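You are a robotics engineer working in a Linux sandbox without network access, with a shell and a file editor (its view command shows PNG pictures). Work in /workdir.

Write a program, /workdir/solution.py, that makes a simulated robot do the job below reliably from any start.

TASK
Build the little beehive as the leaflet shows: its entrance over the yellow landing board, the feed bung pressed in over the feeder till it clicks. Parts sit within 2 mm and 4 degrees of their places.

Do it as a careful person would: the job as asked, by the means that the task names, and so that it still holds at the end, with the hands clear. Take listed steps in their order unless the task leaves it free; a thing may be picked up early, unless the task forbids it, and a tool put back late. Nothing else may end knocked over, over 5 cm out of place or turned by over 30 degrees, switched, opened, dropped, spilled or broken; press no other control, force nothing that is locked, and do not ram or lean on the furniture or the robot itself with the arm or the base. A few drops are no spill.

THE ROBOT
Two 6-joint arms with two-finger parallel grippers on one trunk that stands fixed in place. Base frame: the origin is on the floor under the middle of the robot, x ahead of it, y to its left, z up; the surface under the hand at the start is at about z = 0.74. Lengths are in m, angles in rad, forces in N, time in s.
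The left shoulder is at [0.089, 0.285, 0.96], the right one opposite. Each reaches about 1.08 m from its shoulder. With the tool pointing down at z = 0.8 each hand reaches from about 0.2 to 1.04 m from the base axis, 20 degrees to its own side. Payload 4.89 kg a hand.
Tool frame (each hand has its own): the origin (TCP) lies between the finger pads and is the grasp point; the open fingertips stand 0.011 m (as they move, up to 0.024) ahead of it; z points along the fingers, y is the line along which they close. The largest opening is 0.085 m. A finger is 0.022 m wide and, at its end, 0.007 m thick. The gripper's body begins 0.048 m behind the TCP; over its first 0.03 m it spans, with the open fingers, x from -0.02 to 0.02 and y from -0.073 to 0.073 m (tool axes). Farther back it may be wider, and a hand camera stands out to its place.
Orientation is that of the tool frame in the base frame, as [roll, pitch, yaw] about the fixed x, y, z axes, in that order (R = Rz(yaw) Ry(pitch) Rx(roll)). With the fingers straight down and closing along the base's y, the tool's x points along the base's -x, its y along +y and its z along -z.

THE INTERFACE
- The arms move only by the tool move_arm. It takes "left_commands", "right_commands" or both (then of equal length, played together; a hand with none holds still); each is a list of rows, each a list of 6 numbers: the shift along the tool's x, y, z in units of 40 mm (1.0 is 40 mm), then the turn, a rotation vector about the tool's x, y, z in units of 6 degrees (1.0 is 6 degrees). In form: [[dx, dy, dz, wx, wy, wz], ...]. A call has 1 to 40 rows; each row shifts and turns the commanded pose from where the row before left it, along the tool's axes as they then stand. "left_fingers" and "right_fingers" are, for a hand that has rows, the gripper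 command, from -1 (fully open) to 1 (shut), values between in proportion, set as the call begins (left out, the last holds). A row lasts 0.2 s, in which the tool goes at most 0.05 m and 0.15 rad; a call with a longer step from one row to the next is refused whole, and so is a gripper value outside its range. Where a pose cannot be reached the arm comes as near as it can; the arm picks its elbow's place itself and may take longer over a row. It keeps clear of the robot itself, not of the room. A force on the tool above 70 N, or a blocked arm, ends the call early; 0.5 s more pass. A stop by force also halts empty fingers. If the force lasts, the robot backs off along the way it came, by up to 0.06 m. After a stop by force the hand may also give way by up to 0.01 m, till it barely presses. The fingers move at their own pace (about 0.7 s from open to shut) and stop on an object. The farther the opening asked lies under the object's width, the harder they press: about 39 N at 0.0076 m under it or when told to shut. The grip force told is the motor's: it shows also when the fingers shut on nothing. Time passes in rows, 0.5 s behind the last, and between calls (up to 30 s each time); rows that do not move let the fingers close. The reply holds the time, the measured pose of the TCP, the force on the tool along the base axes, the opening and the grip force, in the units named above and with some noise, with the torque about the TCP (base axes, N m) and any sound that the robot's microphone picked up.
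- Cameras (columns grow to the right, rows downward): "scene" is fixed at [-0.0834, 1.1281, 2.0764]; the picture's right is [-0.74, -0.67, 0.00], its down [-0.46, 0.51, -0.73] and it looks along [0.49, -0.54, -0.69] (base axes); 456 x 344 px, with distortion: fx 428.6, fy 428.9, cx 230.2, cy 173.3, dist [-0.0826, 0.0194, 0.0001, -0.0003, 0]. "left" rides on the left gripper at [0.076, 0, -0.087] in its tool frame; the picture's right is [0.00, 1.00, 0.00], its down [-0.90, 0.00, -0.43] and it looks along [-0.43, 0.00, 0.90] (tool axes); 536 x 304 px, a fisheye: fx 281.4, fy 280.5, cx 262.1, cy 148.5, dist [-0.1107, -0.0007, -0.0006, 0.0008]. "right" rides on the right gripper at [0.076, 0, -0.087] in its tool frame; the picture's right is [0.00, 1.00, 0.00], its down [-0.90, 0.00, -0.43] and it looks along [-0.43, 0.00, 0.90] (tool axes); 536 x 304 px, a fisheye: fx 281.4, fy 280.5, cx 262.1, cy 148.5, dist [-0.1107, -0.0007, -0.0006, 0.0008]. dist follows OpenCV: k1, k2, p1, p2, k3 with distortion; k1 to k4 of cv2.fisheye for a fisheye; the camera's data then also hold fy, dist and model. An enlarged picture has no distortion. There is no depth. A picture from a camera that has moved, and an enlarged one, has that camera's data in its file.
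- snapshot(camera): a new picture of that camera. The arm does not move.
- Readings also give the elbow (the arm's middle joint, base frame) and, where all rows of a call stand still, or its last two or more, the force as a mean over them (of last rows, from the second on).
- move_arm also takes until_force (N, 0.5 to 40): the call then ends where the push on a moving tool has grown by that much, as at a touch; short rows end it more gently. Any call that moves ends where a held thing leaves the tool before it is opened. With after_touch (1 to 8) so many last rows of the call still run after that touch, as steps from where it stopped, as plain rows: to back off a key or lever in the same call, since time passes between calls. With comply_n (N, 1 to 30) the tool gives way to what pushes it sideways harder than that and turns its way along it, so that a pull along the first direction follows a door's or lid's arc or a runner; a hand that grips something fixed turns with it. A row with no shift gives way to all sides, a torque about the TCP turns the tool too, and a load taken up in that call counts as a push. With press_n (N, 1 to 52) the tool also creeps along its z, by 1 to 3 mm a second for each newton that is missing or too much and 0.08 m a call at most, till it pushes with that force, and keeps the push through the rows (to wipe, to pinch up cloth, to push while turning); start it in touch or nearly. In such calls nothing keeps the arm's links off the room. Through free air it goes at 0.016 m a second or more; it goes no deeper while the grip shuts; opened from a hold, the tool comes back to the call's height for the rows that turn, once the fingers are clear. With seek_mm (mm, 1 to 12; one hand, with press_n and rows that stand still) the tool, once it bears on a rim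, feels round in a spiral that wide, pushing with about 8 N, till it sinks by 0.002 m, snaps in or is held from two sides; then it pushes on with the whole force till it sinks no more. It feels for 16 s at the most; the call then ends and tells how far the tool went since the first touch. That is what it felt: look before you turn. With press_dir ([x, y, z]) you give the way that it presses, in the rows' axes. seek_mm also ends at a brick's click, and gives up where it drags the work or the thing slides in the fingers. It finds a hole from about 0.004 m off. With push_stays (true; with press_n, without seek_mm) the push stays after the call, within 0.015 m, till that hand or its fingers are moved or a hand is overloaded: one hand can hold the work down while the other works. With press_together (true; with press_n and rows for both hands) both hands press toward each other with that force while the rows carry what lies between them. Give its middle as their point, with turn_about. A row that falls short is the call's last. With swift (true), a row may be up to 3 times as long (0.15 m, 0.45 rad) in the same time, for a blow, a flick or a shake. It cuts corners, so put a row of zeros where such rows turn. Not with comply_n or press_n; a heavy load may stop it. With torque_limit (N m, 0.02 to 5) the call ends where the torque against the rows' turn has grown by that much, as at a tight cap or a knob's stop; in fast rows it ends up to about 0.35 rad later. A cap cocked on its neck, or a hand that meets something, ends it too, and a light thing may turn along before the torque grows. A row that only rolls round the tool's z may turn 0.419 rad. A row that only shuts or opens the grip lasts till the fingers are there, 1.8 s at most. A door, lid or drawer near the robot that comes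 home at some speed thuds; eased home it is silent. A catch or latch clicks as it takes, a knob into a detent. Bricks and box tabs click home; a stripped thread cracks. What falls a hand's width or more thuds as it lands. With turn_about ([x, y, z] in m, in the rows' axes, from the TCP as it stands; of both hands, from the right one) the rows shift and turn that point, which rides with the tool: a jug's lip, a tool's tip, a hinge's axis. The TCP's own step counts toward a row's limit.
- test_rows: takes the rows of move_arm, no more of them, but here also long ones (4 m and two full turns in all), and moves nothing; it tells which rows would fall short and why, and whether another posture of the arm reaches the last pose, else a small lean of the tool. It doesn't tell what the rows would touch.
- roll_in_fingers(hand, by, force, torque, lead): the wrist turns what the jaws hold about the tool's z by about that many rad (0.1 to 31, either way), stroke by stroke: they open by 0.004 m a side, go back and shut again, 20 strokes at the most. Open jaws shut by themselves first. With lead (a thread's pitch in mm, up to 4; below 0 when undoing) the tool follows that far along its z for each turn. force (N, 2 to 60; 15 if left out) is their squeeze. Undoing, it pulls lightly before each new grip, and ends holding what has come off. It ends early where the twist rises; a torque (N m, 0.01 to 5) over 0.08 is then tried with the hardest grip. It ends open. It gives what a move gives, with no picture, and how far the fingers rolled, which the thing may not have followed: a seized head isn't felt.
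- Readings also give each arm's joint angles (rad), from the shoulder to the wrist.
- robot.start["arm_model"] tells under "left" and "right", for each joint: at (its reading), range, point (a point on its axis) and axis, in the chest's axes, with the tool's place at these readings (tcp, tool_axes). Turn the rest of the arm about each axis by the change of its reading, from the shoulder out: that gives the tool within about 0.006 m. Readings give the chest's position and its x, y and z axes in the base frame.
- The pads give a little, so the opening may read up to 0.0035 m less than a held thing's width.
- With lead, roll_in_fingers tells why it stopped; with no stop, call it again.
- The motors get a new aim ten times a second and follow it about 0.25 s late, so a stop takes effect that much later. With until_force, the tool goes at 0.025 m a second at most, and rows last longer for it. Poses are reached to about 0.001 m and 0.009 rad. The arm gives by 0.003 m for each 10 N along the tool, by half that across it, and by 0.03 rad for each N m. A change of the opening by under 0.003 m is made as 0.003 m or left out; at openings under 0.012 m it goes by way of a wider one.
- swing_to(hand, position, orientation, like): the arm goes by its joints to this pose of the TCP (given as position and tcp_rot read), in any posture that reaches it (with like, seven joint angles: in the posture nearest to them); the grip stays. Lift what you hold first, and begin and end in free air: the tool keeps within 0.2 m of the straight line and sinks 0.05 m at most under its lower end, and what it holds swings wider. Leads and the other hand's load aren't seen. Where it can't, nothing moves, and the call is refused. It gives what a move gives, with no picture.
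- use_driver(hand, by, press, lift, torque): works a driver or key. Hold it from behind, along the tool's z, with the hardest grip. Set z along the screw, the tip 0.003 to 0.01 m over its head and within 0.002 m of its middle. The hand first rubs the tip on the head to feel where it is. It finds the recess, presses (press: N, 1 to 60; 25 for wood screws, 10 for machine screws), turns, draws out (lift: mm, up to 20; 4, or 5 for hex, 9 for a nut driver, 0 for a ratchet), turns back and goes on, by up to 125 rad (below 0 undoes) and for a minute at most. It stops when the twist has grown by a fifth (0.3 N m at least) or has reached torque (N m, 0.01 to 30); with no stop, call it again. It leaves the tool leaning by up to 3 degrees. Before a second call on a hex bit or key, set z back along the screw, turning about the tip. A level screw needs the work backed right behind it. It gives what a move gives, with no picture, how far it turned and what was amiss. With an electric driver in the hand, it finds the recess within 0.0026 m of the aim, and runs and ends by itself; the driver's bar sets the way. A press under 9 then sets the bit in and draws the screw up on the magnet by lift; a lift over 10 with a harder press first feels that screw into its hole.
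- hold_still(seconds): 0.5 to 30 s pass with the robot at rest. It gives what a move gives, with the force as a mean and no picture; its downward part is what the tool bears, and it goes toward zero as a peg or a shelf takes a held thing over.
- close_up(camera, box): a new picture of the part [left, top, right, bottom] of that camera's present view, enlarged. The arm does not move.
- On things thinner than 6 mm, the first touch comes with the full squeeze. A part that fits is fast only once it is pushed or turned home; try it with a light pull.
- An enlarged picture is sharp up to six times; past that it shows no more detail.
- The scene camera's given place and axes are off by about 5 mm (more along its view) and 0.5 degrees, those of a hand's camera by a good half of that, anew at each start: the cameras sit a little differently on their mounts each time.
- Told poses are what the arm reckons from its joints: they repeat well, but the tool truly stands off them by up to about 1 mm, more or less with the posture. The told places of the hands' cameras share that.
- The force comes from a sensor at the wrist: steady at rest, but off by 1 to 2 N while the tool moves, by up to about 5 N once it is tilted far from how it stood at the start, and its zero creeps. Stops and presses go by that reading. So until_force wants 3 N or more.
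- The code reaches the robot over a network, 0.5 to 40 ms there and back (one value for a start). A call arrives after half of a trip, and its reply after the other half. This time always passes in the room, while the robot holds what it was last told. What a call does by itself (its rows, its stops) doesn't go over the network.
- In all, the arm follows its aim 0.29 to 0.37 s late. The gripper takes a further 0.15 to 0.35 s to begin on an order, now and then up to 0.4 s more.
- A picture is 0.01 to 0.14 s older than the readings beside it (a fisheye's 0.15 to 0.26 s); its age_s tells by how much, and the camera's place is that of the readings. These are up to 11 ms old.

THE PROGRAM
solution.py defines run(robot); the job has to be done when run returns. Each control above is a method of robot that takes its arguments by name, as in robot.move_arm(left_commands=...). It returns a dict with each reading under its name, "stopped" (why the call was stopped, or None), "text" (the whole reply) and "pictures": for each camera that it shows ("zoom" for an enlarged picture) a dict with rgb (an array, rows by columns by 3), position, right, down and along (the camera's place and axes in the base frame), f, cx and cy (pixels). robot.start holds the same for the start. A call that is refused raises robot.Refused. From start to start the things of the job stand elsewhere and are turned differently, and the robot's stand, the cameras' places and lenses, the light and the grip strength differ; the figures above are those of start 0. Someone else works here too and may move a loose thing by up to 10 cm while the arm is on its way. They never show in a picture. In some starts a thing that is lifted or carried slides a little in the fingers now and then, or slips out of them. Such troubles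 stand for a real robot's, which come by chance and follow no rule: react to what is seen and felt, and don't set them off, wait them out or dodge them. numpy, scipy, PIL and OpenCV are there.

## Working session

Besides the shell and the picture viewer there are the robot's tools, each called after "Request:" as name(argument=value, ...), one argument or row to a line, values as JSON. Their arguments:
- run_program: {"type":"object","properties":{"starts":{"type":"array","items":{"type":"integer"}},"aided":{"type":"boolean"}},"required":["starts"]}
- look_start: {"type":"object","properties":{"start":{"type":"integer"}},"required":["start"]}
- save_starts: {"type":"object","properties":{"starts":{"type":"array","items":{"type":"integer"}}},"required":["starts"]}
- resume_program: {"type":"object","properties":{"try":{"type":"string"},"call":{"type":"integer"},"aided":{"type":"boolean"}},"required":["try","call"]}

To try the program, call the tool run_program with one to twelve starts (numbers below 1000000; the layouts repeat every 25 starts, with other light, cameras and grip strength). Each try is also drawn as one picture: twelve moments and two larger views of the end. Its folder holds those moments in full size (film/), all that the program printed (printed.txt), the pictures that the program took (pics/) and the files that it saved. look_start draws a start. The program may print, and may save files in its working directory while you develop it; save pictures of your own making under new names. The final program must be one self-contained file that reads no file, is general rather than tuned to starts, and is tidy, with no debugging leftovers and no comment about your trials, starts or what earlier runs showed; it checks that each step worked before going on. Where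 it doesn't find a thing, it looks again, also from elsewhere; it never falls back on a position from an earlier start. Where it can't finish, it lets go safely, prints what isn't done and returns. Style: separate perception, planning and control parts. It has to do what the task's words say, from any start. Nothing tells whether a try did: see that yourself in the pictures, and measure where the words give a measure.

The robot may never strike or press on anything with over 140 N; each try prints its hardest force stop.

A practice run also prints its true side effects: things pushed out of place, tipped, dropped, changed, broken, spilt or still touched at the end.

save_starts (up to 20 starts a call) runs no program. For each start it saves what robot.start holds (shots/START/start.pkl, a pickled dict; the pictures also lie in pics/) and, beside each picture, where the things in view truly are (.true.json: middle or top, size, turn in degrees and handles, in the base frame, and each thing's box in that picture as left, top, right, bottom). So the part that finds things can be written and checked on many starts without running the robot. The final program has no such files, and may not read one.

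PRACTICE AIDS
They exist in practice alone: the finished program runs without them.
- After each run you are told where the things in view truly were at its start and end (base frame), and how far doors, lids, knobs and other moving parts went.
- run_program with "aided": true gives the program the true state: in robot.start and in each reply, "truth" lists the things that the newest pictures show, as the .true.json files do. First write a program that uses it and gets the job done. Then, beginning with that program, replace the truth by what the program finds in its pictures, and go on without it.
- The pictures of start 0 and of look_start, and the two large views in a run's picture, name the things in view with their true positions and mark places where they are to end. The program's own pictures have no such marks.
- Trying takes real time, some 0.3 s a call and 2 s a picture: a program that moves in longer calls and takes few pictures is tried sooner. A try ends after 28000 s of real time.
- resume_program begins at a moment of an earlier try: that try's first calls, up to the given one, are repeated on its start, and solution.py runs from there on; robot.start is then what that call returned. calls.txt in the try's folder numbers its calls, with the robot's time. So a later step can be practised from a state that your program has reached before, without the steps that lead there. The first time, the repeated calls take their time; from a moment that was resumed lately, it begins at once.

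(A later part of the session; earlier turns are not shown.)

Request:
run_program(
  starts=[15,5,17,19,6,3],
  aided=true,
)

```text
start 15: the program ran to its end; ended at 21 s after 21 calls; force stops 0; side effects: none; picture: runs/010_start15/film.png
truly, at the start (base frame, m): hive floor middle [0.899, -0.038, 0.75], turned 57.0 degrees; mesh screen middle [0.697, -0.14, 0.749], turned -114.0 degrees; hive body middle [1.003, 0.231, 0.795], turned -2.0 degrees; entrance slide middle [0.792, 0.365, 0.759], turned -32.0 degrees; division board middle [0.795, 0.172, 0.796], turned -74.0 degrees; wax frame middle [0.758, 0.305, 0.788], turned -74.0 degrees; wax frame middle [0.77, 0.261, 0.788], turned -74.0 degrees; wax frame middle [0.783, 0.216, 0.788], turned -74.0 degrees; fondant feeder middle [0.681, 0.063, 0.788], turned 1.0 degrees; crown board middle [0.723, -0.322, 0.755], turned -86.0 degrees; cell plug middle [0.713, -0.536, 0.757], turned 132.0 degrees; hive roof middle [0.907, -0.353, 0.764], turned -94.0 degrees; feed bung middle [0.656, -0.473, 0.753], turned -83.0 degrees; frame rack middle [0.771, 0.257, 0.751], turned -74.0 degrees; bung block middle [0.745, -0.475, 0.752], turned -90.0 degrees
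truly, at the end (base frame, m): hive floor middle [0.899, -0.038, 0.75], turned 57.0 degrees; mesh screen middle [0.697, -0.14, 0.749], turned -114.0 degrees; hive body middle [1.003, 0.231, 0.795], turned -2.0 degrees; entrance slide middle [0.792, 0.365, 0.759], turned -32.0 degrees; division board middle [0.795, 0.172, 0.796], turned -74.0 degrees; wax frame middle [0.758, 0.305, 0.788], turned -74.0 degrees; wax frame middle [0.77, 0.261, 0.788], turned -74.0 degrees; wax frame middle [0.783, 0.216, 0.788], turned -74.0 degrees; fondant feeder middle [0.681, 0.063, 0.788], turned 1.0 degrees; crown board middle [0.723, -0.322, 0.755], turned -86.0 degrees; cell plug middle [0.713, -0.536, 0.757], turned 132.0 degrees; hive roof middle [0.907, -0.353, 0.764], turned -94.0 degrees; feed bung middle [0.656, -0.473, 0.753], turned -83.0 degrees; frame rack middle [0.771, 0.257, 0.751], turned -74.0 degrees; bung block middle [0.745, -0.475, 0.752], turned -90.0 degrees; beehive leaflet middle [1.141, -0.401, 0.873], turned -94.0 degrees

start 5: the program ran to its end; ended at 21 s after 21 calls; force stops 0; side effects: none; picture: runs/010_start5/film.png
truly, at the start (base frame, m): hive floor middle [0.858, -0.071, 0.75], turned 117.0 degrees; mesh screen middle [0.67, -0.135, 0.749], turned -95.0 degrees; hive body middle [0.914, 0.177, 0.795], turned -160.0 degrees; entrance slide middle [0.975, 0.337, 0.745], turned -137.0 degrees; division board middle [0.722, 0.194, 0.796], turned -87.0 degrees; wax frame middle [0.714, 0.331, 0.788], turned -87.0 degrees; wax frame middle [0.717, 0.285, 0.788], turned -87.0 degrees; wax frame middle [0.719, 0.239, 0.788], turned -87.0 degrees; fondant feeder middle [0.666, 0.098, 0.788], turned 52.0 degrees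; crown board middle [0.69, -0.315, 0.755], turned -90.0 degrees; cell plug middle [0.715, -0.579, 0.757], turned 120.0 degrees; hive roof middle [0.897, -0.351, 0.764], turned -67.0 degrees; feed bung middle [0.61, -0.447, 0.753], turned -160.0 degrees; frame rack middle [0.717, 0.281, 0.751], turned -87.0 degrees
truly, at the end (base frame, m): hive floor middle [0.858, -0.071, 0.75], turned 117.0 degrees; mesh screen middle [0.67, -0.135, 0.749], turned -95.0 degrees; hive body middle [0.914, 0.177, 0.795], turned -160.0 degrees; entrance slide middle [0.975, 0.337, 0.745], turned -137.0 degrees; division board middle [0.722, 0.194, 0.796], turned -87.0 degrees; wax frame middle [0.714, 0.331, 0.788], turned -87.0 degrees; wax frame middle [0.717, 0.285, 0.788], turned -87.0 degrees; wax frame middle [0.719, 0.239, 0.788], turned -87.0 degrees; fondant feeder middle [0.666, 0.098, 0.788], turned 52.0 degrees; crown board middle [0.69, -0.315, 0.755], turned -90.0 degrees; cell plug middle [0.715, -0.579, 0.757], turned 120.0 degrees; hive roof middle [0.897, -0.351, 0.764], turned -67.0 degrees; feed bung middle [0.61, -0.447, 0.753], turned -160.0 degrees; frame rack middle [0.717, 0.281, 0.751], turned -87.0 degrees; bung block middle [0.695, -0.475, 0.752], turned -90.0 degrees

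start 17: the program ran to its end; ended at 18 s after 21 calls; force stops 0; side effects: none; picture: runs/010_start17/film.png
truly, at the start (base frame, m): hive floor middle [0.815, -0.029, 0.75], turned -81.0 degrees; mesh screen middle [0.66, -0.122, 0.749], turned 90.0 degrees; hive body middle [1.085, 0.122, 0.795], turned -34.0 degrees; entrance slide middle [0.675, 0.372, 0.745], turned -147.0 degrees; division board middle [0.779, 0.206, 0.796], turned -118.0 degrees; wax frame middle [0.843, 0.329, 0.788], turned -118.0 degrees; wax frame middle [0.822, 0.288, 0.788], turned -118.0 degrees; wax frame middle [0.8, 0.247, 0.788], turned -118.0 degrees; fondant feeder middle [0.669, 0.01, 0.788], turned -169.0 degrees; crown board middle [0.69, -0.315, 0.755], turned -90.0 degrees; cell plug middle [0.593, -0.456, 0.757], turned 155.0 degrees; hive roof middle [0.869, -0.349, 0.764], turned -100.0 degrees; feed bung middle [0.611, -0.521, 0.753], turned -71.0 degrees; bung block middle [0.695, -0.475, 0.752], turned -90.0 degrees; frame rack middle [0.82, 0.284, 0.751], turned -118.0 degrees
truly, at the end (base frame, m): hive floor middle [0.815, -0.029, 0.75], turned -81.0 degrees; mesh screen middle [0.66, -0.122, 0.749], turned 90.0 degrees; hive body middle [1.085, 0.122, 0.795], turned -34.0 degrees; entrance slide middle [0.675, 0.372, 0.745], turned -147.0 degrees; division board middle [0.779, 0.206, 0.796], turned -118.0 degrees; wax frame middle [0.843, 0.329, 0.788], turned -118.0 degrees; wax frame middle [0.822, 0.288, 0.788], turned -118.0 degrees; wax frame middle [0.8, 0.247, 0.788], turned -118.0 degrees; fondant feeder middle [0.669, 0.01, 0.788], turned -169.0 degrees; crown board middle [0.69, -0.315, 0.755], turned -90.0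 degrees; cell plug middle [0.593, -0.456, 0.757], turned 155.0 degrees; hive roof middle [0.869, -0.349, 0.764], turned -100.0 degrees; feed bung middle [0.611, -0.521, 0.753], turned -71.0 degrees; frame rack middle [0.82, 0.284, 0.751], turned -118.0 degrees; bung block middle [0.695, -0.475, 0.752], turned -90.0 degrees; beehive leaflet middle [1.097, -0.368, 0.873], turned -88.0 degrees

start 19: the program ran to its end; ended at 21 s after 21 calls; force stops 0; side effects: none; picture: runs/010_start19/film.png
truly, at the start (base frame, m): hive floor middle [0.907, -0.028, 0.75], turned 146.0 degrees; mesh screen middle [0.715, -0.122, 0.749], turned -98.0 degrees; hive body middle [1.104, 0.187, 0.795], turned 179.0 degrees; entrance slide middle [0.875, 0.399, 0.745], turned 180.0 degrees; division board middle [0.735, 0.132, 0.796], turned -90.0 degrees; wax frame middle [0.735, 0.27, 0.788], turned -90.0 degrees; wax frame middle [0.735, 0.224, 0.788], turned -90.0 degrees; wax frame middle [0.735, 0.178, 0.788], turned -90.0 degrees; fondant feeder middle [0.695, 0.011, 0.788], turned -161.0 degrees; crown board middle [0.723, -0.297, 0.755], turned 85.0 degrees; cell plug middle [0.701, -0.515, 0.757], turned 45.0 degrees; hive roof middle [0.937, -0.296, 0.764], turned 9.0 degrees; feed bung middle [0.723, -0.566, 0.753], turned 2.0 degrees; frame rack middle [0.735, 0.22, 0.751], turned -90.0 degrees; bung block middle [0.745, -0.475, 0.752], turned -90.0 degrees
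truly, at the end (base frame, m): hive floor middle [0.907, -0.028, 0.75], turned 146.0 degrees; mesh screen middle [0.715, -0.122, 0.749], turned -98.0 degrees; hive body middle [1.104, 0.187, 0.795], turned 179.0 degrees; entrance slide middle [0.875, 0.399, 0.745], turned 180.0 degrees; division board middle [0.735, 0.132, 0.796], turned -90.0 degrees; wax frame middle [0.735, 0.27, 0.788], turned -90.0 degrees; wax frame middle [0.735, 0.224, 0.788], turned -90.0 degrees; wax frame middle [0.735, 0.178, 0.788], turned -90.0 degrees; fondant feeder middle [0.695, 0.011, 0.788], turned -161.0 degrees; crown board middle [0.723, -0.297, 0.755], turned 85.0 degrees; cell plug middle [0.701, -0.515, 0.757], turned 45.0 degrees; hive roof middle [0.937, -0.296, 0.764], turned 9.0 degrees; frame rack middle [0.735, 0.22, 0.751], turned -90.0 degrees; bung block middle [0.745, -0.475, 0.752], turned -90.0 degrees

start 6: the program ran to its end; ended at 20 s after 21 calls; force stops 0; side effects: none; picture: runs/010_start6/film.png
truly, at the start (base frame, m): hive floor middle [1.017, 0.03, 0.75], turned 7.0 degrees; mesh screen middle [0.748, -0.051, 0.749], turned -26.0 degrees; hive body middle [0.919, 0.257, 0.795], turned -106.0 degrees; entrance slide middle [0.773, 0.468, 0.745], turned 96.0 degrees; division board middle [0.735, 0.182, 0.796], turned -90.0 degrees; wax frame middle [0.735, 0.32, 0.788], turned -90.0 degrees; wax frame middle [0.735, 0.274, 0.788], turned -90.0 degrees; wax frame middle [0.735, 0.228, 0.788], turned -90.0 degrees; fondant feeder middle [0.73, 0.076, 0.788], turned 160.0 degrees; crown board middle [0.74, -0.241, 0.755], turned -98.0 degrees; cell plug middle [0.759, -0.49, 0.757], turned 112.0 degrees; hive roof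 middle [0.951, -0.296, 0.764], turned 81.0 degrees; feed bung middle [0.927, -0.132, 0.753], turned -88.0 degrees; frame rack middle [0.735, 0.27, 0.751], turned -90.0 degrees; bung block middle [0.745, -0.425, 0.752], turned -90.0 degrees
truly, at the end (base frame, m): hive floor middle [1.017, 0.03, 0.75], turned 7.0 degrees; mesh screen middle [0.748, -0.051, 0.749], turned -26.0 degrees; hive body middle [0.919, 0.257, 0.795], turned -106.0 degrees; entrance slide middle [0.773, 0.468, 0.745], turned 96.0 degrees; division board middle [0.735, 0.182, 0.796], turned -90.0 degrees; wax frame middle [0.735, 0.32, 0.788], turned -90.0 degrees; wax frame middle [0.735, 0.274, 0.788], turned -90.0 degrees; wax frame middle [0.735, 0.228, 0.788], turned -90.0 degrees; fondant feeder middle [0.73, 0.076, 0.788], turned 160.0 degrees; crown board middle [0.74, -0.241, 0.755], turned -98.0 degrees; cell plug middle [0.759, -0.49, 0.757], turned 112.0 degrees; hive roof middle [0.951, -0.296, 0.764], turned 81.0 degrees; feed bung middle [0.927, -0.132, 0.753], turned -88.0 degrees; frame rack middle [0.735, 0.27, 0.751], turned -90.0 degrees; bung block middle [0.745, -0.425, 0.752], turned -90.0 degrees

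start 3: the program ran to its end; ended at 18 s after 21 calls; force stops 0; side effects: none; picture: runs/010_start3/film.png
truly, at the start (base frame, m): hive floor middle [0.879, 0.017, 0.75], turned 86.0 degrees; mesh screen middle [0.7, -0.066, 0.749], turned 5.0 degrees; hive body middle [1.026, 0.308, 0.795], turned 175.0 degrees; entrance slide middle [0.769, 0.112, 0.745], turned 163.0 degrees; division board middle [0.719, 0.201, 0.796], turned -97.0 degrees; wax frame middle [0.737, 0.338, 0.788], turned -97.0 degrees; wax frame middle [0.731, 0.293, 0.788], turned -97.0 degrees; wax frame middle [0.725, 0.247, 0.788], turned -97.0 degrees; fondant feeder middle [0.66, 0.089, 0.788], turned -8.0 degrees; crown board middle [0.715, -0.286, 0.755], turned -91.0 degrees; cell plug middle [0.695, -0.499, 0.757], turned 74.0 degrees; hive roof middle [0.878, -0.249, 0.764], turned -92.0 degrees; feed bung middle [0.769, -0.504, 0.753], turned 114.0 degrees; bung block middle [0.695, -0.425, 0.752], turned -90.0 degrees; frame rack middle [0.731, 0.289, 0.751], turned -97.0 degrees
truly, at the end (base frame, m): hive floor middle [0.879, 0.017, 0.75], turned 86.0 degrees; mesh screen middle [0.7, -0.066, 0.749], turned 5.0 degrees; hive body middle [1.026, 0.308, 0.795], turned 175.0 degrees; entrance slide middle [0.769, 0.112, 0.745], turned 163.0 degrees; division board middle [0.719, 0.201, 0.796], turned -97.0 degrees; wax frame middle [0.737, 0.338, 0.788], turned -97.0 degrees; wax frame middle [0.731, 0.293, 0.788], turned -97.0 degrees; wax frame middle [0.725, 0.247, 0.788], turned -97.0 degrees; fondant feeder middle [0.66, 0.089, 0.788], turned -8.0 degrees; crown board middle [0.715, -0.286, 0.755], turned -91.0 degrees; cell plug middle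 [0.695, -0.499, 0.757], turned 74.0 degrees; hive roof middle [0.878, -0.249, 0.764], turned -92.0 degrees; feed bung middle [0.769, -0.504, 0.753], turned 114.0 degrees; bung block middle [0.695, -0.425, 0.752], turned -90.0 degrees; frame rack middle [0.731, 0.289, 0.751], turned -97.0 degrees; beehive leaflet middle [1.124, -0.244, 0.873], turned -83.0 degrees
```

```bash
cd /workdir; ls; ls src dev runs; wc -l src/*; cat src/10_geometry.py src/20_shape.py src/21_parts.py
```

```text
dev
pics
runs
shots
solution.py
src
start0
dev:
__pycache__
base.py
calib0.py
dims.py
exp_head.py
load.py
mont.py

runs:
003_start0
004_start0
005_start4
006_start21
007_start21
008_start21
009_start21
010_start15
010_start17
010_start19
010_start3
010_start5
010_start6

src:
10_geometry.py
20_shape.py
21_parts.py
30_vision.py
40_kinematics.py
50_arms.py
  119 src/10_geometry.py
   90 src/20_shape.py
   56 src/21_parts.py
  164 src/30_vision.py
   46 src/40_kinematics.py
   98 src/50_arms.py
  573 total
"""Builds the little beehive of the leaflet with two arms.

The file has five parts: geometry, models of the parts, perception, planning and control.
Poses are 4x4 matrices in the base frame. The hive's frame has x along its long side towards the
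feeder, y from the entrance to the back and z up.
"""
import functools
import itertools

import cv2
import numpy as np
from scipy.spatial.transform import Rotation

# ======================================================================================
# Geometry
# ======================================================================================

MM = 0.001
DEG = np.pi / 180
UP = np.array([0.0, 0.0, 1.0])
TOOL_DOWN = np.diag([-1.0, 1.0, -1.0])
TABLE_Z = 0.74
HANDS = ("left", "right")


def unit(v):
    return np.asarray(v, float) / np.linalg.norm(v)


def wrap(angle, period=2 * np.pi):
    return (angle + period / 2) % period - period / 2


def rot(vector):
    return cv2.Rodrigues(np.asarray(vector, float))[0]


def rot_x(angle):
    return rot([angle, 0, 0])


def rot_y(angle):
    return rot([0, angle, 0])


def rot_z(angle):
    return rot([0, 0, angle])


def rot_vector(matrix):
    return Rotation.from_matrix(matrix).as_rotvec()


def pose(position=(0, 0, 0), rotation=None):
    result = np.eye(4)
    result[:3, 3] = position
    if rotation is not None:
        result[:3, :3] = rotation
    return result


def flat_pose(x, y, yaw, z=TABLE_Z):
    return pose([x, y, z], rot_z(yaw))


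def inverse(t):
    return pose(-t[:3, :3].T @ t[:3, 3], t[:3, :3].T)


def apply(t, points):
    return np.asarray(points, float) @ t[:3, :3].T + t[:3, 3]


def shifted(t, shift):
    """The pose moved along the base axes."""
    return pose(t[:3, 3] + shift, t[:3, :3])


def nudged(t, change, pivot=None):
    """The pose shifted by change[:3] and turned by change[3:] about the pivot, in outer axes."""
    pivot = t[:3, 3] if pivot is None else pivot
    turn = rot(change[3:])
    return pose(pivot + turn @ (t[:3, 3] - pivot) + change[:3], turn @ t[:3, :3])


def yaw_of(t):
    return np.arctan2(t[1, 0], t[0, 0])


def tilt_of(t):
    return np.arccos(np.clip(t[2, 2], -1, 1))


def turn_between(a, b):
    return np.linalg.norm(rot_vector(a[:3, :3].T @ b[:3, :3]))


def distance(a, b):
    return np.linalg.norm(a[:3, 3] - b[:3, 3])


def blend(a, b, share):
    turn = rot_vector(a[:3, :3].T @ b[:3, :3])
    return pose(a[:3, 3] + share * (b[:3, 3] - a[:3, 3]), a[:3, :3] @ rot(share * turn))


def box_corners(low, high):
    return np.array(list(itertools.product(*zip(low, high))))


def rays_hit_boxes(starts, ends, low, high):
    """Which of the segments from starts to ends pass through any of the boxes."""
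    way = np.broadcast_to(ends, starts.shape) - starts
    way = np.where(np.abs(way) < 1e-9, 1e-9, way)[:, None]
    a, b = (low - starts[:, None]) / way, (high - starts[:, None]) / way
    enter, leave = np.minimum(a, b).max(2), np.maximum(a, b).min(2)
    return ((enter < leave) & (leave > 0) & (enter < 1)).any(1)


# ======================================================================================
# Models of the parts
# ======================================================================================


class Shape:
    """A part made of boxes (x0, x1, y0, y1, z0, z1, material) and upright cylinders
    (x, y, radius, z0, z1, material), with round holes (x, y, radius, z0, z1). All in mm."""

    def __init__(self, boxes=(), cylinders=(), holes=(), spacing=3.0):
        self.cylinders = [(np.array(c[:5]) * MM, c[5]) for c in cylinders]
        self.holes = [np.array(h) * MM for h in holes]
        self.box_low = np.array([b[0:6:2] for b in boxes], float).reshape(-1, 3) * MM
        self.box_high = np.array([b[1:6:2] for b in boxes], float).reshape(-1, 3) * MM
        self.box_material = [b[6] for b in boxes]
        lows, highs = list(self.box_low), list(self.box_high)
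        for (x, y, r, z0, z1), _ in self.cylinders:
            for a, b in ((0.96, 0.25), (0.25, 0.96), (0.82, 0.55), (0.55, 0.82)):
                lows.append([x - a * r, y - b * r, z0])
                highs.append([x + a * r, y + b * r, z1])
        self.low, self.high = np.array(lows), np.array(highs)
        self.corners = box_corners(self.low.min(0), self.high.max(0))
        self.centre = self.corners.mean(0)
        self.radius = np.linalg.norm(self.corners[0] - self.centre)
        self.edge_points, self.edge_tangents = self._sample_edges(spacing * MM)

    def material_at(self, points):
        """The material at each point, '' in the air. Later boxes lie over earlier ones."""
        result = np.full(len(points), "", dtype="U8")
        for low, high, material in zip(self.box_low, self.box_high, self.box_material):
            result[((points > low) & (points < high)).all(1)] = material
        for (x, y, r, z0, z1), material in self.cylinders + [(h, "") for h in self.holes]:
            within = np.hypot(points[:, 0] - x, points[:, 1] - y) < r
            result[within & (points[:, 2] > z0) & (points[:, 2] < z1)] = material
        return result

    def _sample_edges(self, spacing):
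        points, tangents, firsts, seconds = [], [], [], []
        axes = np.eye(3)
        for (low, high), k in itertools.product(zip(self.box_low, self.box_high), range(3)):
            i, j = (k + 1) % 3, (k + 2) % 3
            count = int((high[k] - low[k]) / spacing)
            along = low[k] + (np.arange(count) + 0.5) * (high[k] - low[k]) / max(count, 1)
            for a, b, t in itertools.product((low[i], high[i]), (low[j], high[j]), along):
                points.append(a * axes[i] + b * axes[j] + t * axes[k])
                tangents.append(axes[k]), firsts.append(axes[i]), seconds.append(axes[j])
        for x, y, r, z0, z1 in [c for c, _ in self.cylinders] + self.holes:
            angles = np.linspace(0, 2 * np.pi, max(16, int(4 * np.pi * r / spacing)), endpoint=False)
            for z, angle in itertools.product((z0, z1), angles):
                out = np.array([np.cos(angle), np.sin(angle), 0])
                points.append(np.array([x, y, z]) + r * out)
                tangents.append(np.cross(UP, out)), firsts.append(out), seconds.append(UP)
        points, tangents, firsts, seconds = map(np.array, (points, tangents, firsts, seconds))
        around = np.array([self.material_at(points + 0.05 * MM * (a * firsts + b * seconds))
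                           for a, b in ((1, 1), (1, -1), (-1, -1), (-1, 1))])
        solid = around != ""
        flush = (solid.sum(0) == 2) & (solid[0] != solid[2])
        one_colour = ((around == np.sort(around, axis=0)[-1]) | ~solid).all(0)
        keep = np.flatnonzero(solid.any(0) & ~solid.all(0) & ~(flush & one_colour))
        grain = np.where(np.abs(tangents[keep]) > 0.999, 0.8 * spacing, 0.3 * MM)
        keys = np.c_[np.round(points[keep] / grain), np.round(tangents[keep])]
        keep = keep[np.sort(np.unique(keys, axis=0, return_index=True)[1])]
        return points[keep], tangents[keep]

    def outline(self, eye):
        """Edge points and their tangents that are seen from the eye, all in the part's frame."""
        points, tangents = [self.edge_points], [self.edge_tangents]
        for (x, y, r, z0, z1), _ in self.cylinders:
            away = np.hypot(eye[0] - x, eye[1] - y)
            if away > 1.5 * r:
                heights = np.arange(z0 + 1.5 * MM, z1 - MM, 1.5 * MM)
                for side in (-1, 1):
                    angle = np.arctan2(eye[1] - y, eye[0] - x) + side * np.arccos(r / away)
                    rim = np.array([x + r * np.cos(angle), y + r * np.sin(angle), 0])
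                    points.append(rim + np.outer(heights, UP))
                    tangents.append(np.tile(UP, (len(heights), 1)))
        points, tangents = np.vstack(points), np.vstack(tangents)
        seen = ~self.hides(points, eye, -0.15 * MM)
        return points[seen], tangents[seen]

    def hides(self, points, eye, margin=0.0):
        return rays_hit_boxes(points, eye, self.low - margin, self.high + margin)


def mirrored(boxes, axis):
    """The boxes together with their mirror images along the axis."""
    images = [b[:2 * axis] + (-b[2 * axis + 1], -b[2 * axis]) + b[2 * axis + 2:] for b in boxes]
    return list(boxes) + images


FLOOR = Shape([(-97, 97, -67, 67, 0, 14, "wood"), (-91.5, -7.5, -105, -67, 0, 14, "yellow"),
               (-70, 18, -22, 22, 13, 14, "black"), (-84, -77, -54, 54, 14, 20, "wood"),
               (25.5, 84, -54, 54, 14, 20, "wood")] + mirrored([(-77, 25.5, 29.2, 54, 14, 20, "wood")], 1))
MESH = Shape([(-50, 50, -28, 28, 0, 4, "steel"), (-44, 44, -22, 22, 3, 4, "grid"), (-19, 19, -3, 3, 4, 18, "steel")])
BODY = Shape(mirrored([(85, 97, -67, 67, 0, 110, "blue")], 0)
             + mirrored([(-85, 85, 61.5, 67, 95, 110, "blue"), (-85, 85, 55, 67, 16, 95, "blue"),
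                         (-85, -71.5, 55, 61.5, 95, 110, "wood"), (-52.5, -35.5, 55, 61.5, 95, 110, "wood"),
                         (-16.5, 0.5, 55, 61.5, 95, 110, "wood"), (19.5, 85, 55, 61.5, 95, 110, "wood"),
                         (30.4, 34.2, 51, 55, 7, 104, "wood"), (41.8, 45.6, 51, 55, 7, 104, "wood")], 1)
             + [(-85, 85, 55, 67, 0, 16, "blue"), (-85, -67.5, -67, -55, 0, 16, "blue"),
                (-31.5, 85, -67, -55, 0, 16, "blue"),
                (-83.6, -77.3, -74, -67, 0, 51, "wood"), (-21.7, -15.4, -74, -67, 0, 51, "wood"),
                (-83.6, -71.3, -78, -74, 0, 50, "wood"), (-27.7, -15.4, -78, -74, 0, 50, "wood")])
SLIDE = Shape([(-27, 27, -3, 3, 0, 74, "red"), (-8.7, 8.7, -20, -3, 56, 74, "red")]
              + [(x - 0.9, x + 0.9, -3, 3, 4, 16, "black") for x in np.linspace(-15, 15, 7)], spacing=2)
DIVISION = Shape([(-3, 3, -54, 54, 0, 97, "wood"), (-3, 3, -34, 34, 62, 90, "zinc")]
                 + mirrored([(-3, 3, 3, 29, z - 2.1, z + 2.1, "black") for z in (68, 76, 84)], 1))
FEEDER = Shape(mirrored([(16, 19, -52, 52, 3, 96, "white")], 0) + mirrored([(-16, 16, 49, 52, 3, 96, "white")], 1)
               + [(-16, 16, -3, 3, 76, 96, "white"), (-17.5, 17.5, -50.5, 50.5, 0, 3, "white")])
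FRAME = Shape([(-9, 9, -60.5, 60.5, 73, 81, "wood"), (-1, 1, -42, 42, 6, 73, "wax"), (-7.5, 7.5, -42, 42, 0, 6, "wood")]
              + mirrored([(-7.5, 7.5, 42, 48, 0, 73, "wood")], 1))
CROWN = Shape([(-97, 97, -67, 67, 4, 10, "wood"), (-84, 84, -54, 54, 0, 4, "wood"), (0, 12, -58, 58, 10, 30, "wood")]
              + mirrored([(88, 97, -58, 58, 10, 30, "wood")], 0) + mirrored([(-97, 97, 58, 67, 10, 30, "wood")], 1),
              holes=[(-44, 0, 7.2, -1, 10), (60.2, 0, 14.3, -1, 10)])
BUNG = Shape(cylinders=[(0, 0, 14, 0, 11, "wood"), (0, 0, 17.8, 11, 26.7, "brown")], spacing=2)
PLUG = Shape(cylinders=[(0, 0, 4.6, 0, 8, "wax"), (0, 0, 6.8, 8, 17.5, "wood"), (0, 0, 10.8, 17.5, 34.8, "orange")],
             spacing=2)
ROOF = Shape([(-106, 106, -76, 76, 0, 30, "green"), (-60, 60, -7, 7, 30, 48, "wood")])


def fingertip_ahead(opening):
    """How far the fingertips stand ahead of the TCP; the fingers swing on links."""
    return np.sqrt(0.0575 ** 2 - (opening / 2 - 0.0055) ** 2) - 0.033


@functools.lru_cache(maxsize=None)
def _hand_shape(opening_mm):
    half, tip = opening_mm / 2, fingertip_ahead(opening_mm * MM) / MM
    knuckle = max(half + 32, 64)
    finger = [(-11, 11, half, half + 7.5, tip - 38, tip), (-8, 8, half + 7.5, half + 14, tip - 38, tip - 9),
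              (-13, 13, half + 2, half + 20, tip - 45, tip - 30), (-14, 14, half, half + 32, tip - 58, tip - 40),
              (-20, 20, half * 0.6, knuckle, -78, tip - 54)]
    trunk = [(-20, 20, -38, 38, -78, -50), (-38, 38, -45, 45, -142, -72), (-45, 45, -45, 45, -190, -142),
             (-60, 60, -60, 60, -305, -190)]
    return Shape([box + ("hand",) for box in mirrored(finger, 1) + trunk], spacing=6)


def hand_shape(opening):
    """The gripper and the wrist in the tool's frame."""
    return _hand_shape(int(round(opening / MM)))


CAMERA_HOUSING = Shape([(58, 104, -22, 22, -122, -78, "hand"), (30, 70, -12, 12, -135, -100, "hand")], spacing=8)
CAMERA_IN_TOOL = pose([0.076, 0, -0.087], rot_y(-25.5 * DEG) @ rot_z(90 * DEG))
```

```bash
cd /workdir; cat src/30_vision.py src/40_kinematics.py src/50_arms.py
```

```text
# ======================================================================================
# Perception: pictures and fitting models to their edges
# ======================================================================================


class View:
    """A picture with its camera. `mount` is a list that holds the camera's present correction."""

    def __init__(self, picture, mount, hand=None, tool=None, opening=0.0):
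        self.hand, self.tool, self.opening, self.mount = hand, tool, opening, mount
        axes = np.array([picture["right"], picture["down"], picture["along"]], float).T
        self.told = pose(picture["position"], Rotation.from_matrix(axes).as_matrix())
        self.focal = np.array([picture["f"], picture.get("fy", picture["f"])])
        self.middle = np.array([picture["cx"], picture["cy"]])
        self.model, self.dist = picture.get("model"), picture.get("dist")
        self.rgb = picture.get("rgb")
        self.hidden = []
        self._gradients = {}

    @property
    def camera(self):
        return self.told @ self.mount[0]

    @property
    def eye(self):
        return self.camera[:3, 3]

    def project(self, points, camera=None):
        local = apply(inverse(self.camera if camera is None else camera), points)
        flat, depth = local[..., :2], local[..., 2:]
        if self.model == "fisheye":
            radius = np.linalg.norm(flat, axis=-1, keepdims=True) + 1e-12
            angle = np.minimum(np.arctan2(radius, depth), 1.6)
            flat = flat / radius * angle * (1 + sum(k * angle ** (2 * i + 2) for i, k in enumerate(self.dist)))
        else:
            flat = flat / np.maximum(depth, 1e-4)
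            if self.model == "radial":
                square = np.minimum((flat ** 2).sum(-1, keepdims=True), 2.0)
                flat = flat * (1 + self.dist[0] * square + self.dist[1] * square ** 2)
        return flat * self.focal + self.middle

    def covers(self, pixels, border=3):
        rows, columns = self.rgb.shape[:2]
        inside = (pixels > border).all(-1) & (pixels < [columns - 1 - border, rows - 1 - border]).all(-1)
        if self.model == "fisheye":
            inside &= np.linalg.norm((pixels - self.middle) / self.focal, axis=-1) < 0.88
        return inside

    def sees(self, points, skip=None):
        """Which points are in the picture and not behind any of the things in `hidden`."""
        seen = self.covers(self.project(points))
        for shape, place in self.hidden:
            if shape is not skip and seen.any():
                back = inverse(place)
                seen[seen] = ~shape.hides(apply(back, points[seen]), apply(back, self.eye), MM)
        return seen

    def pixels_per_metre(self, point):
        local = apply(inverse(self.camera), point)
        return self.focal[0] / (np.linalg.norm(local) if self.model == "fisheye" else max(local[2], 0.02))

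    def gradients(self, blur):
        """Column and row gradients of the logarithm of each colour."""
        blur = max(0.8, round(blur * 2) / 2)
        if blur not in self._gradients:
            image = np.log(cv2.GaussianBlur(self.rgb.astype(np.float32), (0, 0), blur) + 0.2 * self.rgb.mean())
            grey = image.mean(2, keepdims=True)
            image = (grey + 2.0 * (image - grey)).astype(np.float32)
            self._gradients[blur] = [cv2.Sobel(image, cv2.CV_32F, *d, ksize=1) * blur for d in ((1, 0), (0, 1))]
        return self._gradients[blur]


def sample(image, pixels):
    """Bilinear samples of the image at pixels of the shape (rows, columns, 2)."""
    return cv2.remap(image, np.ascontiguousarray(pixels, np.float32), None, cv2.INTER_LINEAR)


class EdgeProfiles:
    """Edge strength across each visible model edge of one part in one view."""
    STEP = 0.5

    def __init__(self, view, shape, place, reach):
        self.view = view
        points, tangents = shape.outline(apply(inverse(place), view.eye))
        seen = view.sees(apply(place, points), skip=shape)
        points, tangents = points[seen], tangents[seen]
        pixels = view.project(apply(place, points))
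        along = view.project(apply(place, points + MM * tangents)) - pixels
        self.scale = view.pixels_per_metre(apply(place, shape.centre))
        length = np.linalg.norm(along, axis=1)
        long_enough = length > 0.25 * MM * self.scale
        self.points, self.tangents, self.pixels = points[long_enough], tangents[long_enough], pixels[long_enough]
        along = along[long_enough] / length[long_enough, None]
        self.normals = along[:, ::-1] * [1, -1]
        half = int(max(reach * self.scale, 3) / self.STEP) + 1
        self.offsets = np.arange(-half, half + 1) * self.STEP
        self.strength = np.zeros((len(self.points), len(self.offsets)), np.float32)
        if len(self.points):
            gx, gy = view.gradients(0.2 * MM * self.scale)
            line = self.pixels[:, None] + self.offsets[:, None] * self.normals[:, None]
            spread = max(1.0, 0.8 * MM * self.scale)
            nx, ny = self.normals[:, 0, None, None], self.normals[:, 1, None, None]
            across = sum(nx * sample(gx, line + k * spread * along[:, None])
                         + ny * sample(gy, line + k * spread * along[:, None]) for k in (-1, 0, 1)) / 3
            self.strength = np.linalg.norm(across, axis=2)
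        self._find_peaks()

    def _find_peaks(self):
        before, here, after = self.strength[:, :-2], self.strength[:, 1:-1], self.strength[:, 2:]
        is_peak = (here > before) & (here >= after) & (here > 0.015)
        self.peak_weight = np.where(is_peak, here ** 2 / (here ** 2 + 0.06 ** 2), 0.0)
        bend = np.minimum(before - 2 * here + after, -1e-9)
        self.peak_offset = self.offsets[1:-1] + self.STEP * np.clip(0.5 * (before - after) / bend, -1, 1)

    def moved(self, place, camera=None):
        """How far each edge point lies along its normal from where it was sampled, in pixels."""
        return ((self.view.project(apply(place, self.points), camera) - self.pixels) * self.normals).sum(1)

    def pull(self, moved, spread):
        """For each edge point the offset of the picture's edge that it belongs to, and a weight."""
        sigma = max(spread * self.scale, 0.6)
        weights = self.peak_weight * np.exp(-0.5 * ((self.peak_offset - moved[:, None]) / sigma) ** 2)
        total = weights.sum(1)
        return (weights * self.peak_offset).sum(1) / (total + 1e-9), total / (total + 0.25), sigma

    def support(self, place, spread=0.5 * MM):
        """For each edge point from 0 to 1, how clearly the picture has an edge there."""
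        sigma = max(spread * self.scale, 0.7)
        apart = self.peak_offset - self.moved(place)[:, None]
        return (self.peak_weight * np.exp(-0.5 * (apart / sigma) ** 2)).max(1, initial=0)


SCHEDULE = ((5 * MM, 2.0 * MM), (3 * MM, 1.0 * MM), (2 * MM, 0.5 * MM))
STANDING = np.array([20 * MM, 20 * MM, 0.15 * MM, 0.05 * DEG, 0.05 * DEG, 20 * DEG])
ANY_WAY = np.array([20 * MM] * 3 + [20 * DEG] * 3)


def fit_pose(shape, start, views, leeway, schedule=SCHEDULE, pivot=None, axes=None):
    """The pose near start at which the shape's edges lie on those of the pictures, and their support.

    leeway: how far the pose may be off in shift and turn, along the axes and about the pivot."""
    pivot = apply(start, shape.centre) if pivot is None else pivot
    axes = np.eye(3) if axes is None else axes

    def placed(x):
        return nudged(start, np.r_[axes @ x[:3], axes @ x[3:]], pivot)

    change, profiles = np.zeros(6), []
    for reach, spread in schedule:
        profiles = [EdgeProfiles(view, shape, placed(change), reach) for view in views]
        for _ in range(5):
            normal, right = np.diag(leeway ** -2.0), -change / leeway ** 2
            for edges in profiles:
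                moved = edges.moved(placed(change))
                target, weight, sigma = edges.pull(moved, spread)
                slopes = np.array([edges.moved(placed(change + d)) - moved for d in 1e-5 * np.eye(6)]) / 1e-5
                weighted = slopes * weight * 0.25 / sigma ** 2
                normal += weighted @ slopes.T
                right += weighted @ (target - moved)
            change = change + 1.3 * np.linalg.solve(normal, right)
    support = np.concatenate([edges.support(placed(change)) for edges in profiles])
    return placed(change), support.mean() if len(support) > 12 else 0.0


# ======================================================================================
# Planning: reach, clearance, grips and paths
# ======================================================================================

SIDE = {"left": 1, "right": -1}
ARM_SPAN = 0.817
WRIST_ROLL_RANGE = 3.0


def arm_posture(hand, tool):
    """For a tool pose: the distance from shoulder to wrist, the wrist's swing and roll, and where
    the wrist's housings are."""
    side, along = SIDE[hand], tool[:3, 2]
    base = np.array([0.06, side * 0.42, 0.96])
    centre = tool[:3, 3] - 0.242 * along - base
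    heading = np.arctan2(centre[1], centre[0]) + side * np.arcsin(min(1, 0.134 / np.hypot(*centre[:2])))
    ahead, across = np.array([np.cos(heading), np.sin(heading), 0]), np.array([-np.sin(heading), np.cos(heading), 0])
    link = unit(np.cross(along, across))
    wrist = centre - 0.1 * link
    swing = np.arccos(np.clip(-side * along @ across, -1, 1))
    roll = -side * np.arctan2(np.cross(-link, tool[:3, 0]) @ along, -link @ tool[:3, 0])
    housings = base + np.array([wrist, wrist + side * 0.13 * across])
    return np.hypot(wrist @ ahead, wrist[2]), swing, roll, housings


def strain(hand, tool):
    """0 for an easy pose of the arm, growing towards its limits, infinite beyond them."""
    span, swing, roll, housings = arm_posture(hand, tool)
    if (span > ARM_SPAN - 0.003 or span < 0.25 or abs(swing - np.pi / 2) > 1.1 or abs(roll) > WRIST_ROLL_RANGE
            or housings[:, 2].min() < TABLE_Z + 0.1):
        return np.inf
    return (max(0, span - 0.76) / 0.04) ** 2 + (max(0, abs(roll) - 2.4) / 0.5) ** 2 + (swing - np.pi / 2) ** 2


def glide(hand, start, end, step=0.04, turn_step=0.12):
    """Poses along the straight line, rolling the way round that the wrist's range allows."""
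    twist = 0.0
    rolls = np.unwrap([arm_posture(hand, blend(start, end, s))[2] for s in np.linspace(0, 1, 9)])
    if abs(rolls[-1]) > np.pi and abs(rolls[-1] - rolls[0]) > 0.3:
        twist = SIDE[hand] * np.sign(rolls[-1]) * 2 * np.pi
    probe = [blend(start, end, s) @ pose(rotation=rot_z(s * twist)) for s in np.linspace(0, 1, 13)]
    turn = 12 * max(turn_between(a, b) for a, b in zip(probe, probe[1:]))
    count = max(1, int(np.ceil(max(distance(start, end) / step, turn / turn_step))))
    return [blend(start, end, s) @ pose(rotation=rot_z(s * twist)) for s in np.arange(1, count + 1) / count]


# ======================================================================================
# Control: the arms
# ======================================================================================

WIDEST = 0.085


def rows_through(poses):
    steps = [inverse(a) @ b for a, b in zip(poses, poses[1:])]
    return [np.r_[s[:3, 3] / 0.04, rot_vector(s[:3, :3]) / (6 * DEG)].tolist() for s in steps]


class Arms:
    """The robot's calls in terms of poses."""

    def __init__(self, robot):
        self.robot, self.state = robot, robot.start
        self.mounts = {camera: [np.eye(4)] for camera in HANDS + ("scene",)}
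        self.aim = {hand: self.tool(hand) for hand in HANDS}

    def tool(self, hand):
        return pose(self.state[hand + "_position"], Rotation.from_euler("xyz", self.state[hand + "_tcp_rot"]).as_matrix())

    def opening(self, hand):
        return self.state[hand + "_opening"]

    def force(self, hand):
        return np.array(self.state[hand + "_force"])

    def follow(self, paths, widths=None, **options):
        """Plays a list of poses for each hand in paths. Returns why it was stopped, or None."""
        count = max(map(len, paths.values()))
        paths = {hand: poses + poses[-1:] * (count - len(poses)) for hand, poses in paths.items()}
        options.update({hand + "_fingers": float(np.clip(1 - 2 * width / WIDEST, -1, 1))
                        for hand, width in (widths or {}).items()})
        for first in range(0, count, 40):
            chunk = {hand: [self.aim[hand]] + poses[first:first + 40] for hand, poses in paths.items()}
            self.state = self.robot.move_arm(**{hand + "_commands": rows_through(poses)
                                                for hand, poses in chunk.items()}, **options)
            for hand, poses in chunk.items():
                self._update_aim(hand, poses)
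            if self.state["stopped"]:
                break
        return self.state["stopped"]

    def _update_aim(self, hand, poses):
        """Keeps track of the commanded pose, from which the next rows count."""
        tool, aim = self.tool(hand), poses[-1]
        if self.state["stopped"]:
            passed = [blend(a, b, s) for a, b in zip(poses, poses[1:]) for s in np.linspace(0, 1, 21)]
            aim = min(passed, key=lambda p: distance(p, tool) + 0.05 * turn_between(p, tool))
        pressing = np.linalg.norm(self.force(hand)) > 7
        if not pressing and (distance(aim, tool) > 2 * MM or turn_between(aim, tool) > 0.014):
            aim = tool
        self.aim[hand] = aim

    def move(self, hand, *targets, step=0.04, width=None, **options):
        """Goes through the targets on straight lines."""
        poses = [self.aim[hand]]
        for target in targets:
            poses += glide(hand, poses[-1], target, step, min(0.12, max(4 * step, 0.03)))
        return self.follow({hand: poses[1:]}, None if width is None else {hand: width}, **options)

    def move_both(self, targets):
        return self.follow({hand: glide(hand, self.aim[hand], target) for hand, target in targets.items()})

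    def set_fingers(self, hand, width):
        self.follow({hand: [self.aim[hand]] * 4}, {hand: width})
        return self.opening(hand)

    def rest(self, seconds=0.5):
        self.state = self.robot.hold_still(seconds=seconds)

    def blank_view(self, hand, tool=None):
        """The hand's camera at this tool pose, for planning a picture."""
        view = View(self.robot.start["pictures"][hand], self.mounts[hand], hand)
        view.told = (self.tool(hand) if tool is None else tool) @ CAMERA_IN_TOOL
        return view

    def picture(self, hand, points=None):
        """A picture from the hand's camera, enlarged to the points if there are any."""
        blank = self.blank_view(hand)
        rows, columns = blank.rgb.shape[:2]
        box = None
        if points is not None:
            pixels = blank.project(points)
            low = np.clip(pixels.min(0) - 6, [70, 0], [columns - 130, rows - 60])
            high = np.clip(pixels.max(0) + 6, low + 50, [columns - 70, rows])
            box = [int(v) for v in np.r_[low, high]]
        if box is None:
            picture = self.robot.snapshot(camera=hand)["pictures"][hand]
        else:
            picture = self.robot.close_up(camera=hand, box=box)["pictures"]["zoom"]
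        view = View(picture, self.mounts[hand], hand, self.tool(hand), self.opening(hand))
        view.hidden = [(hand_shape(view.opening), view.tool)]
        return view
```

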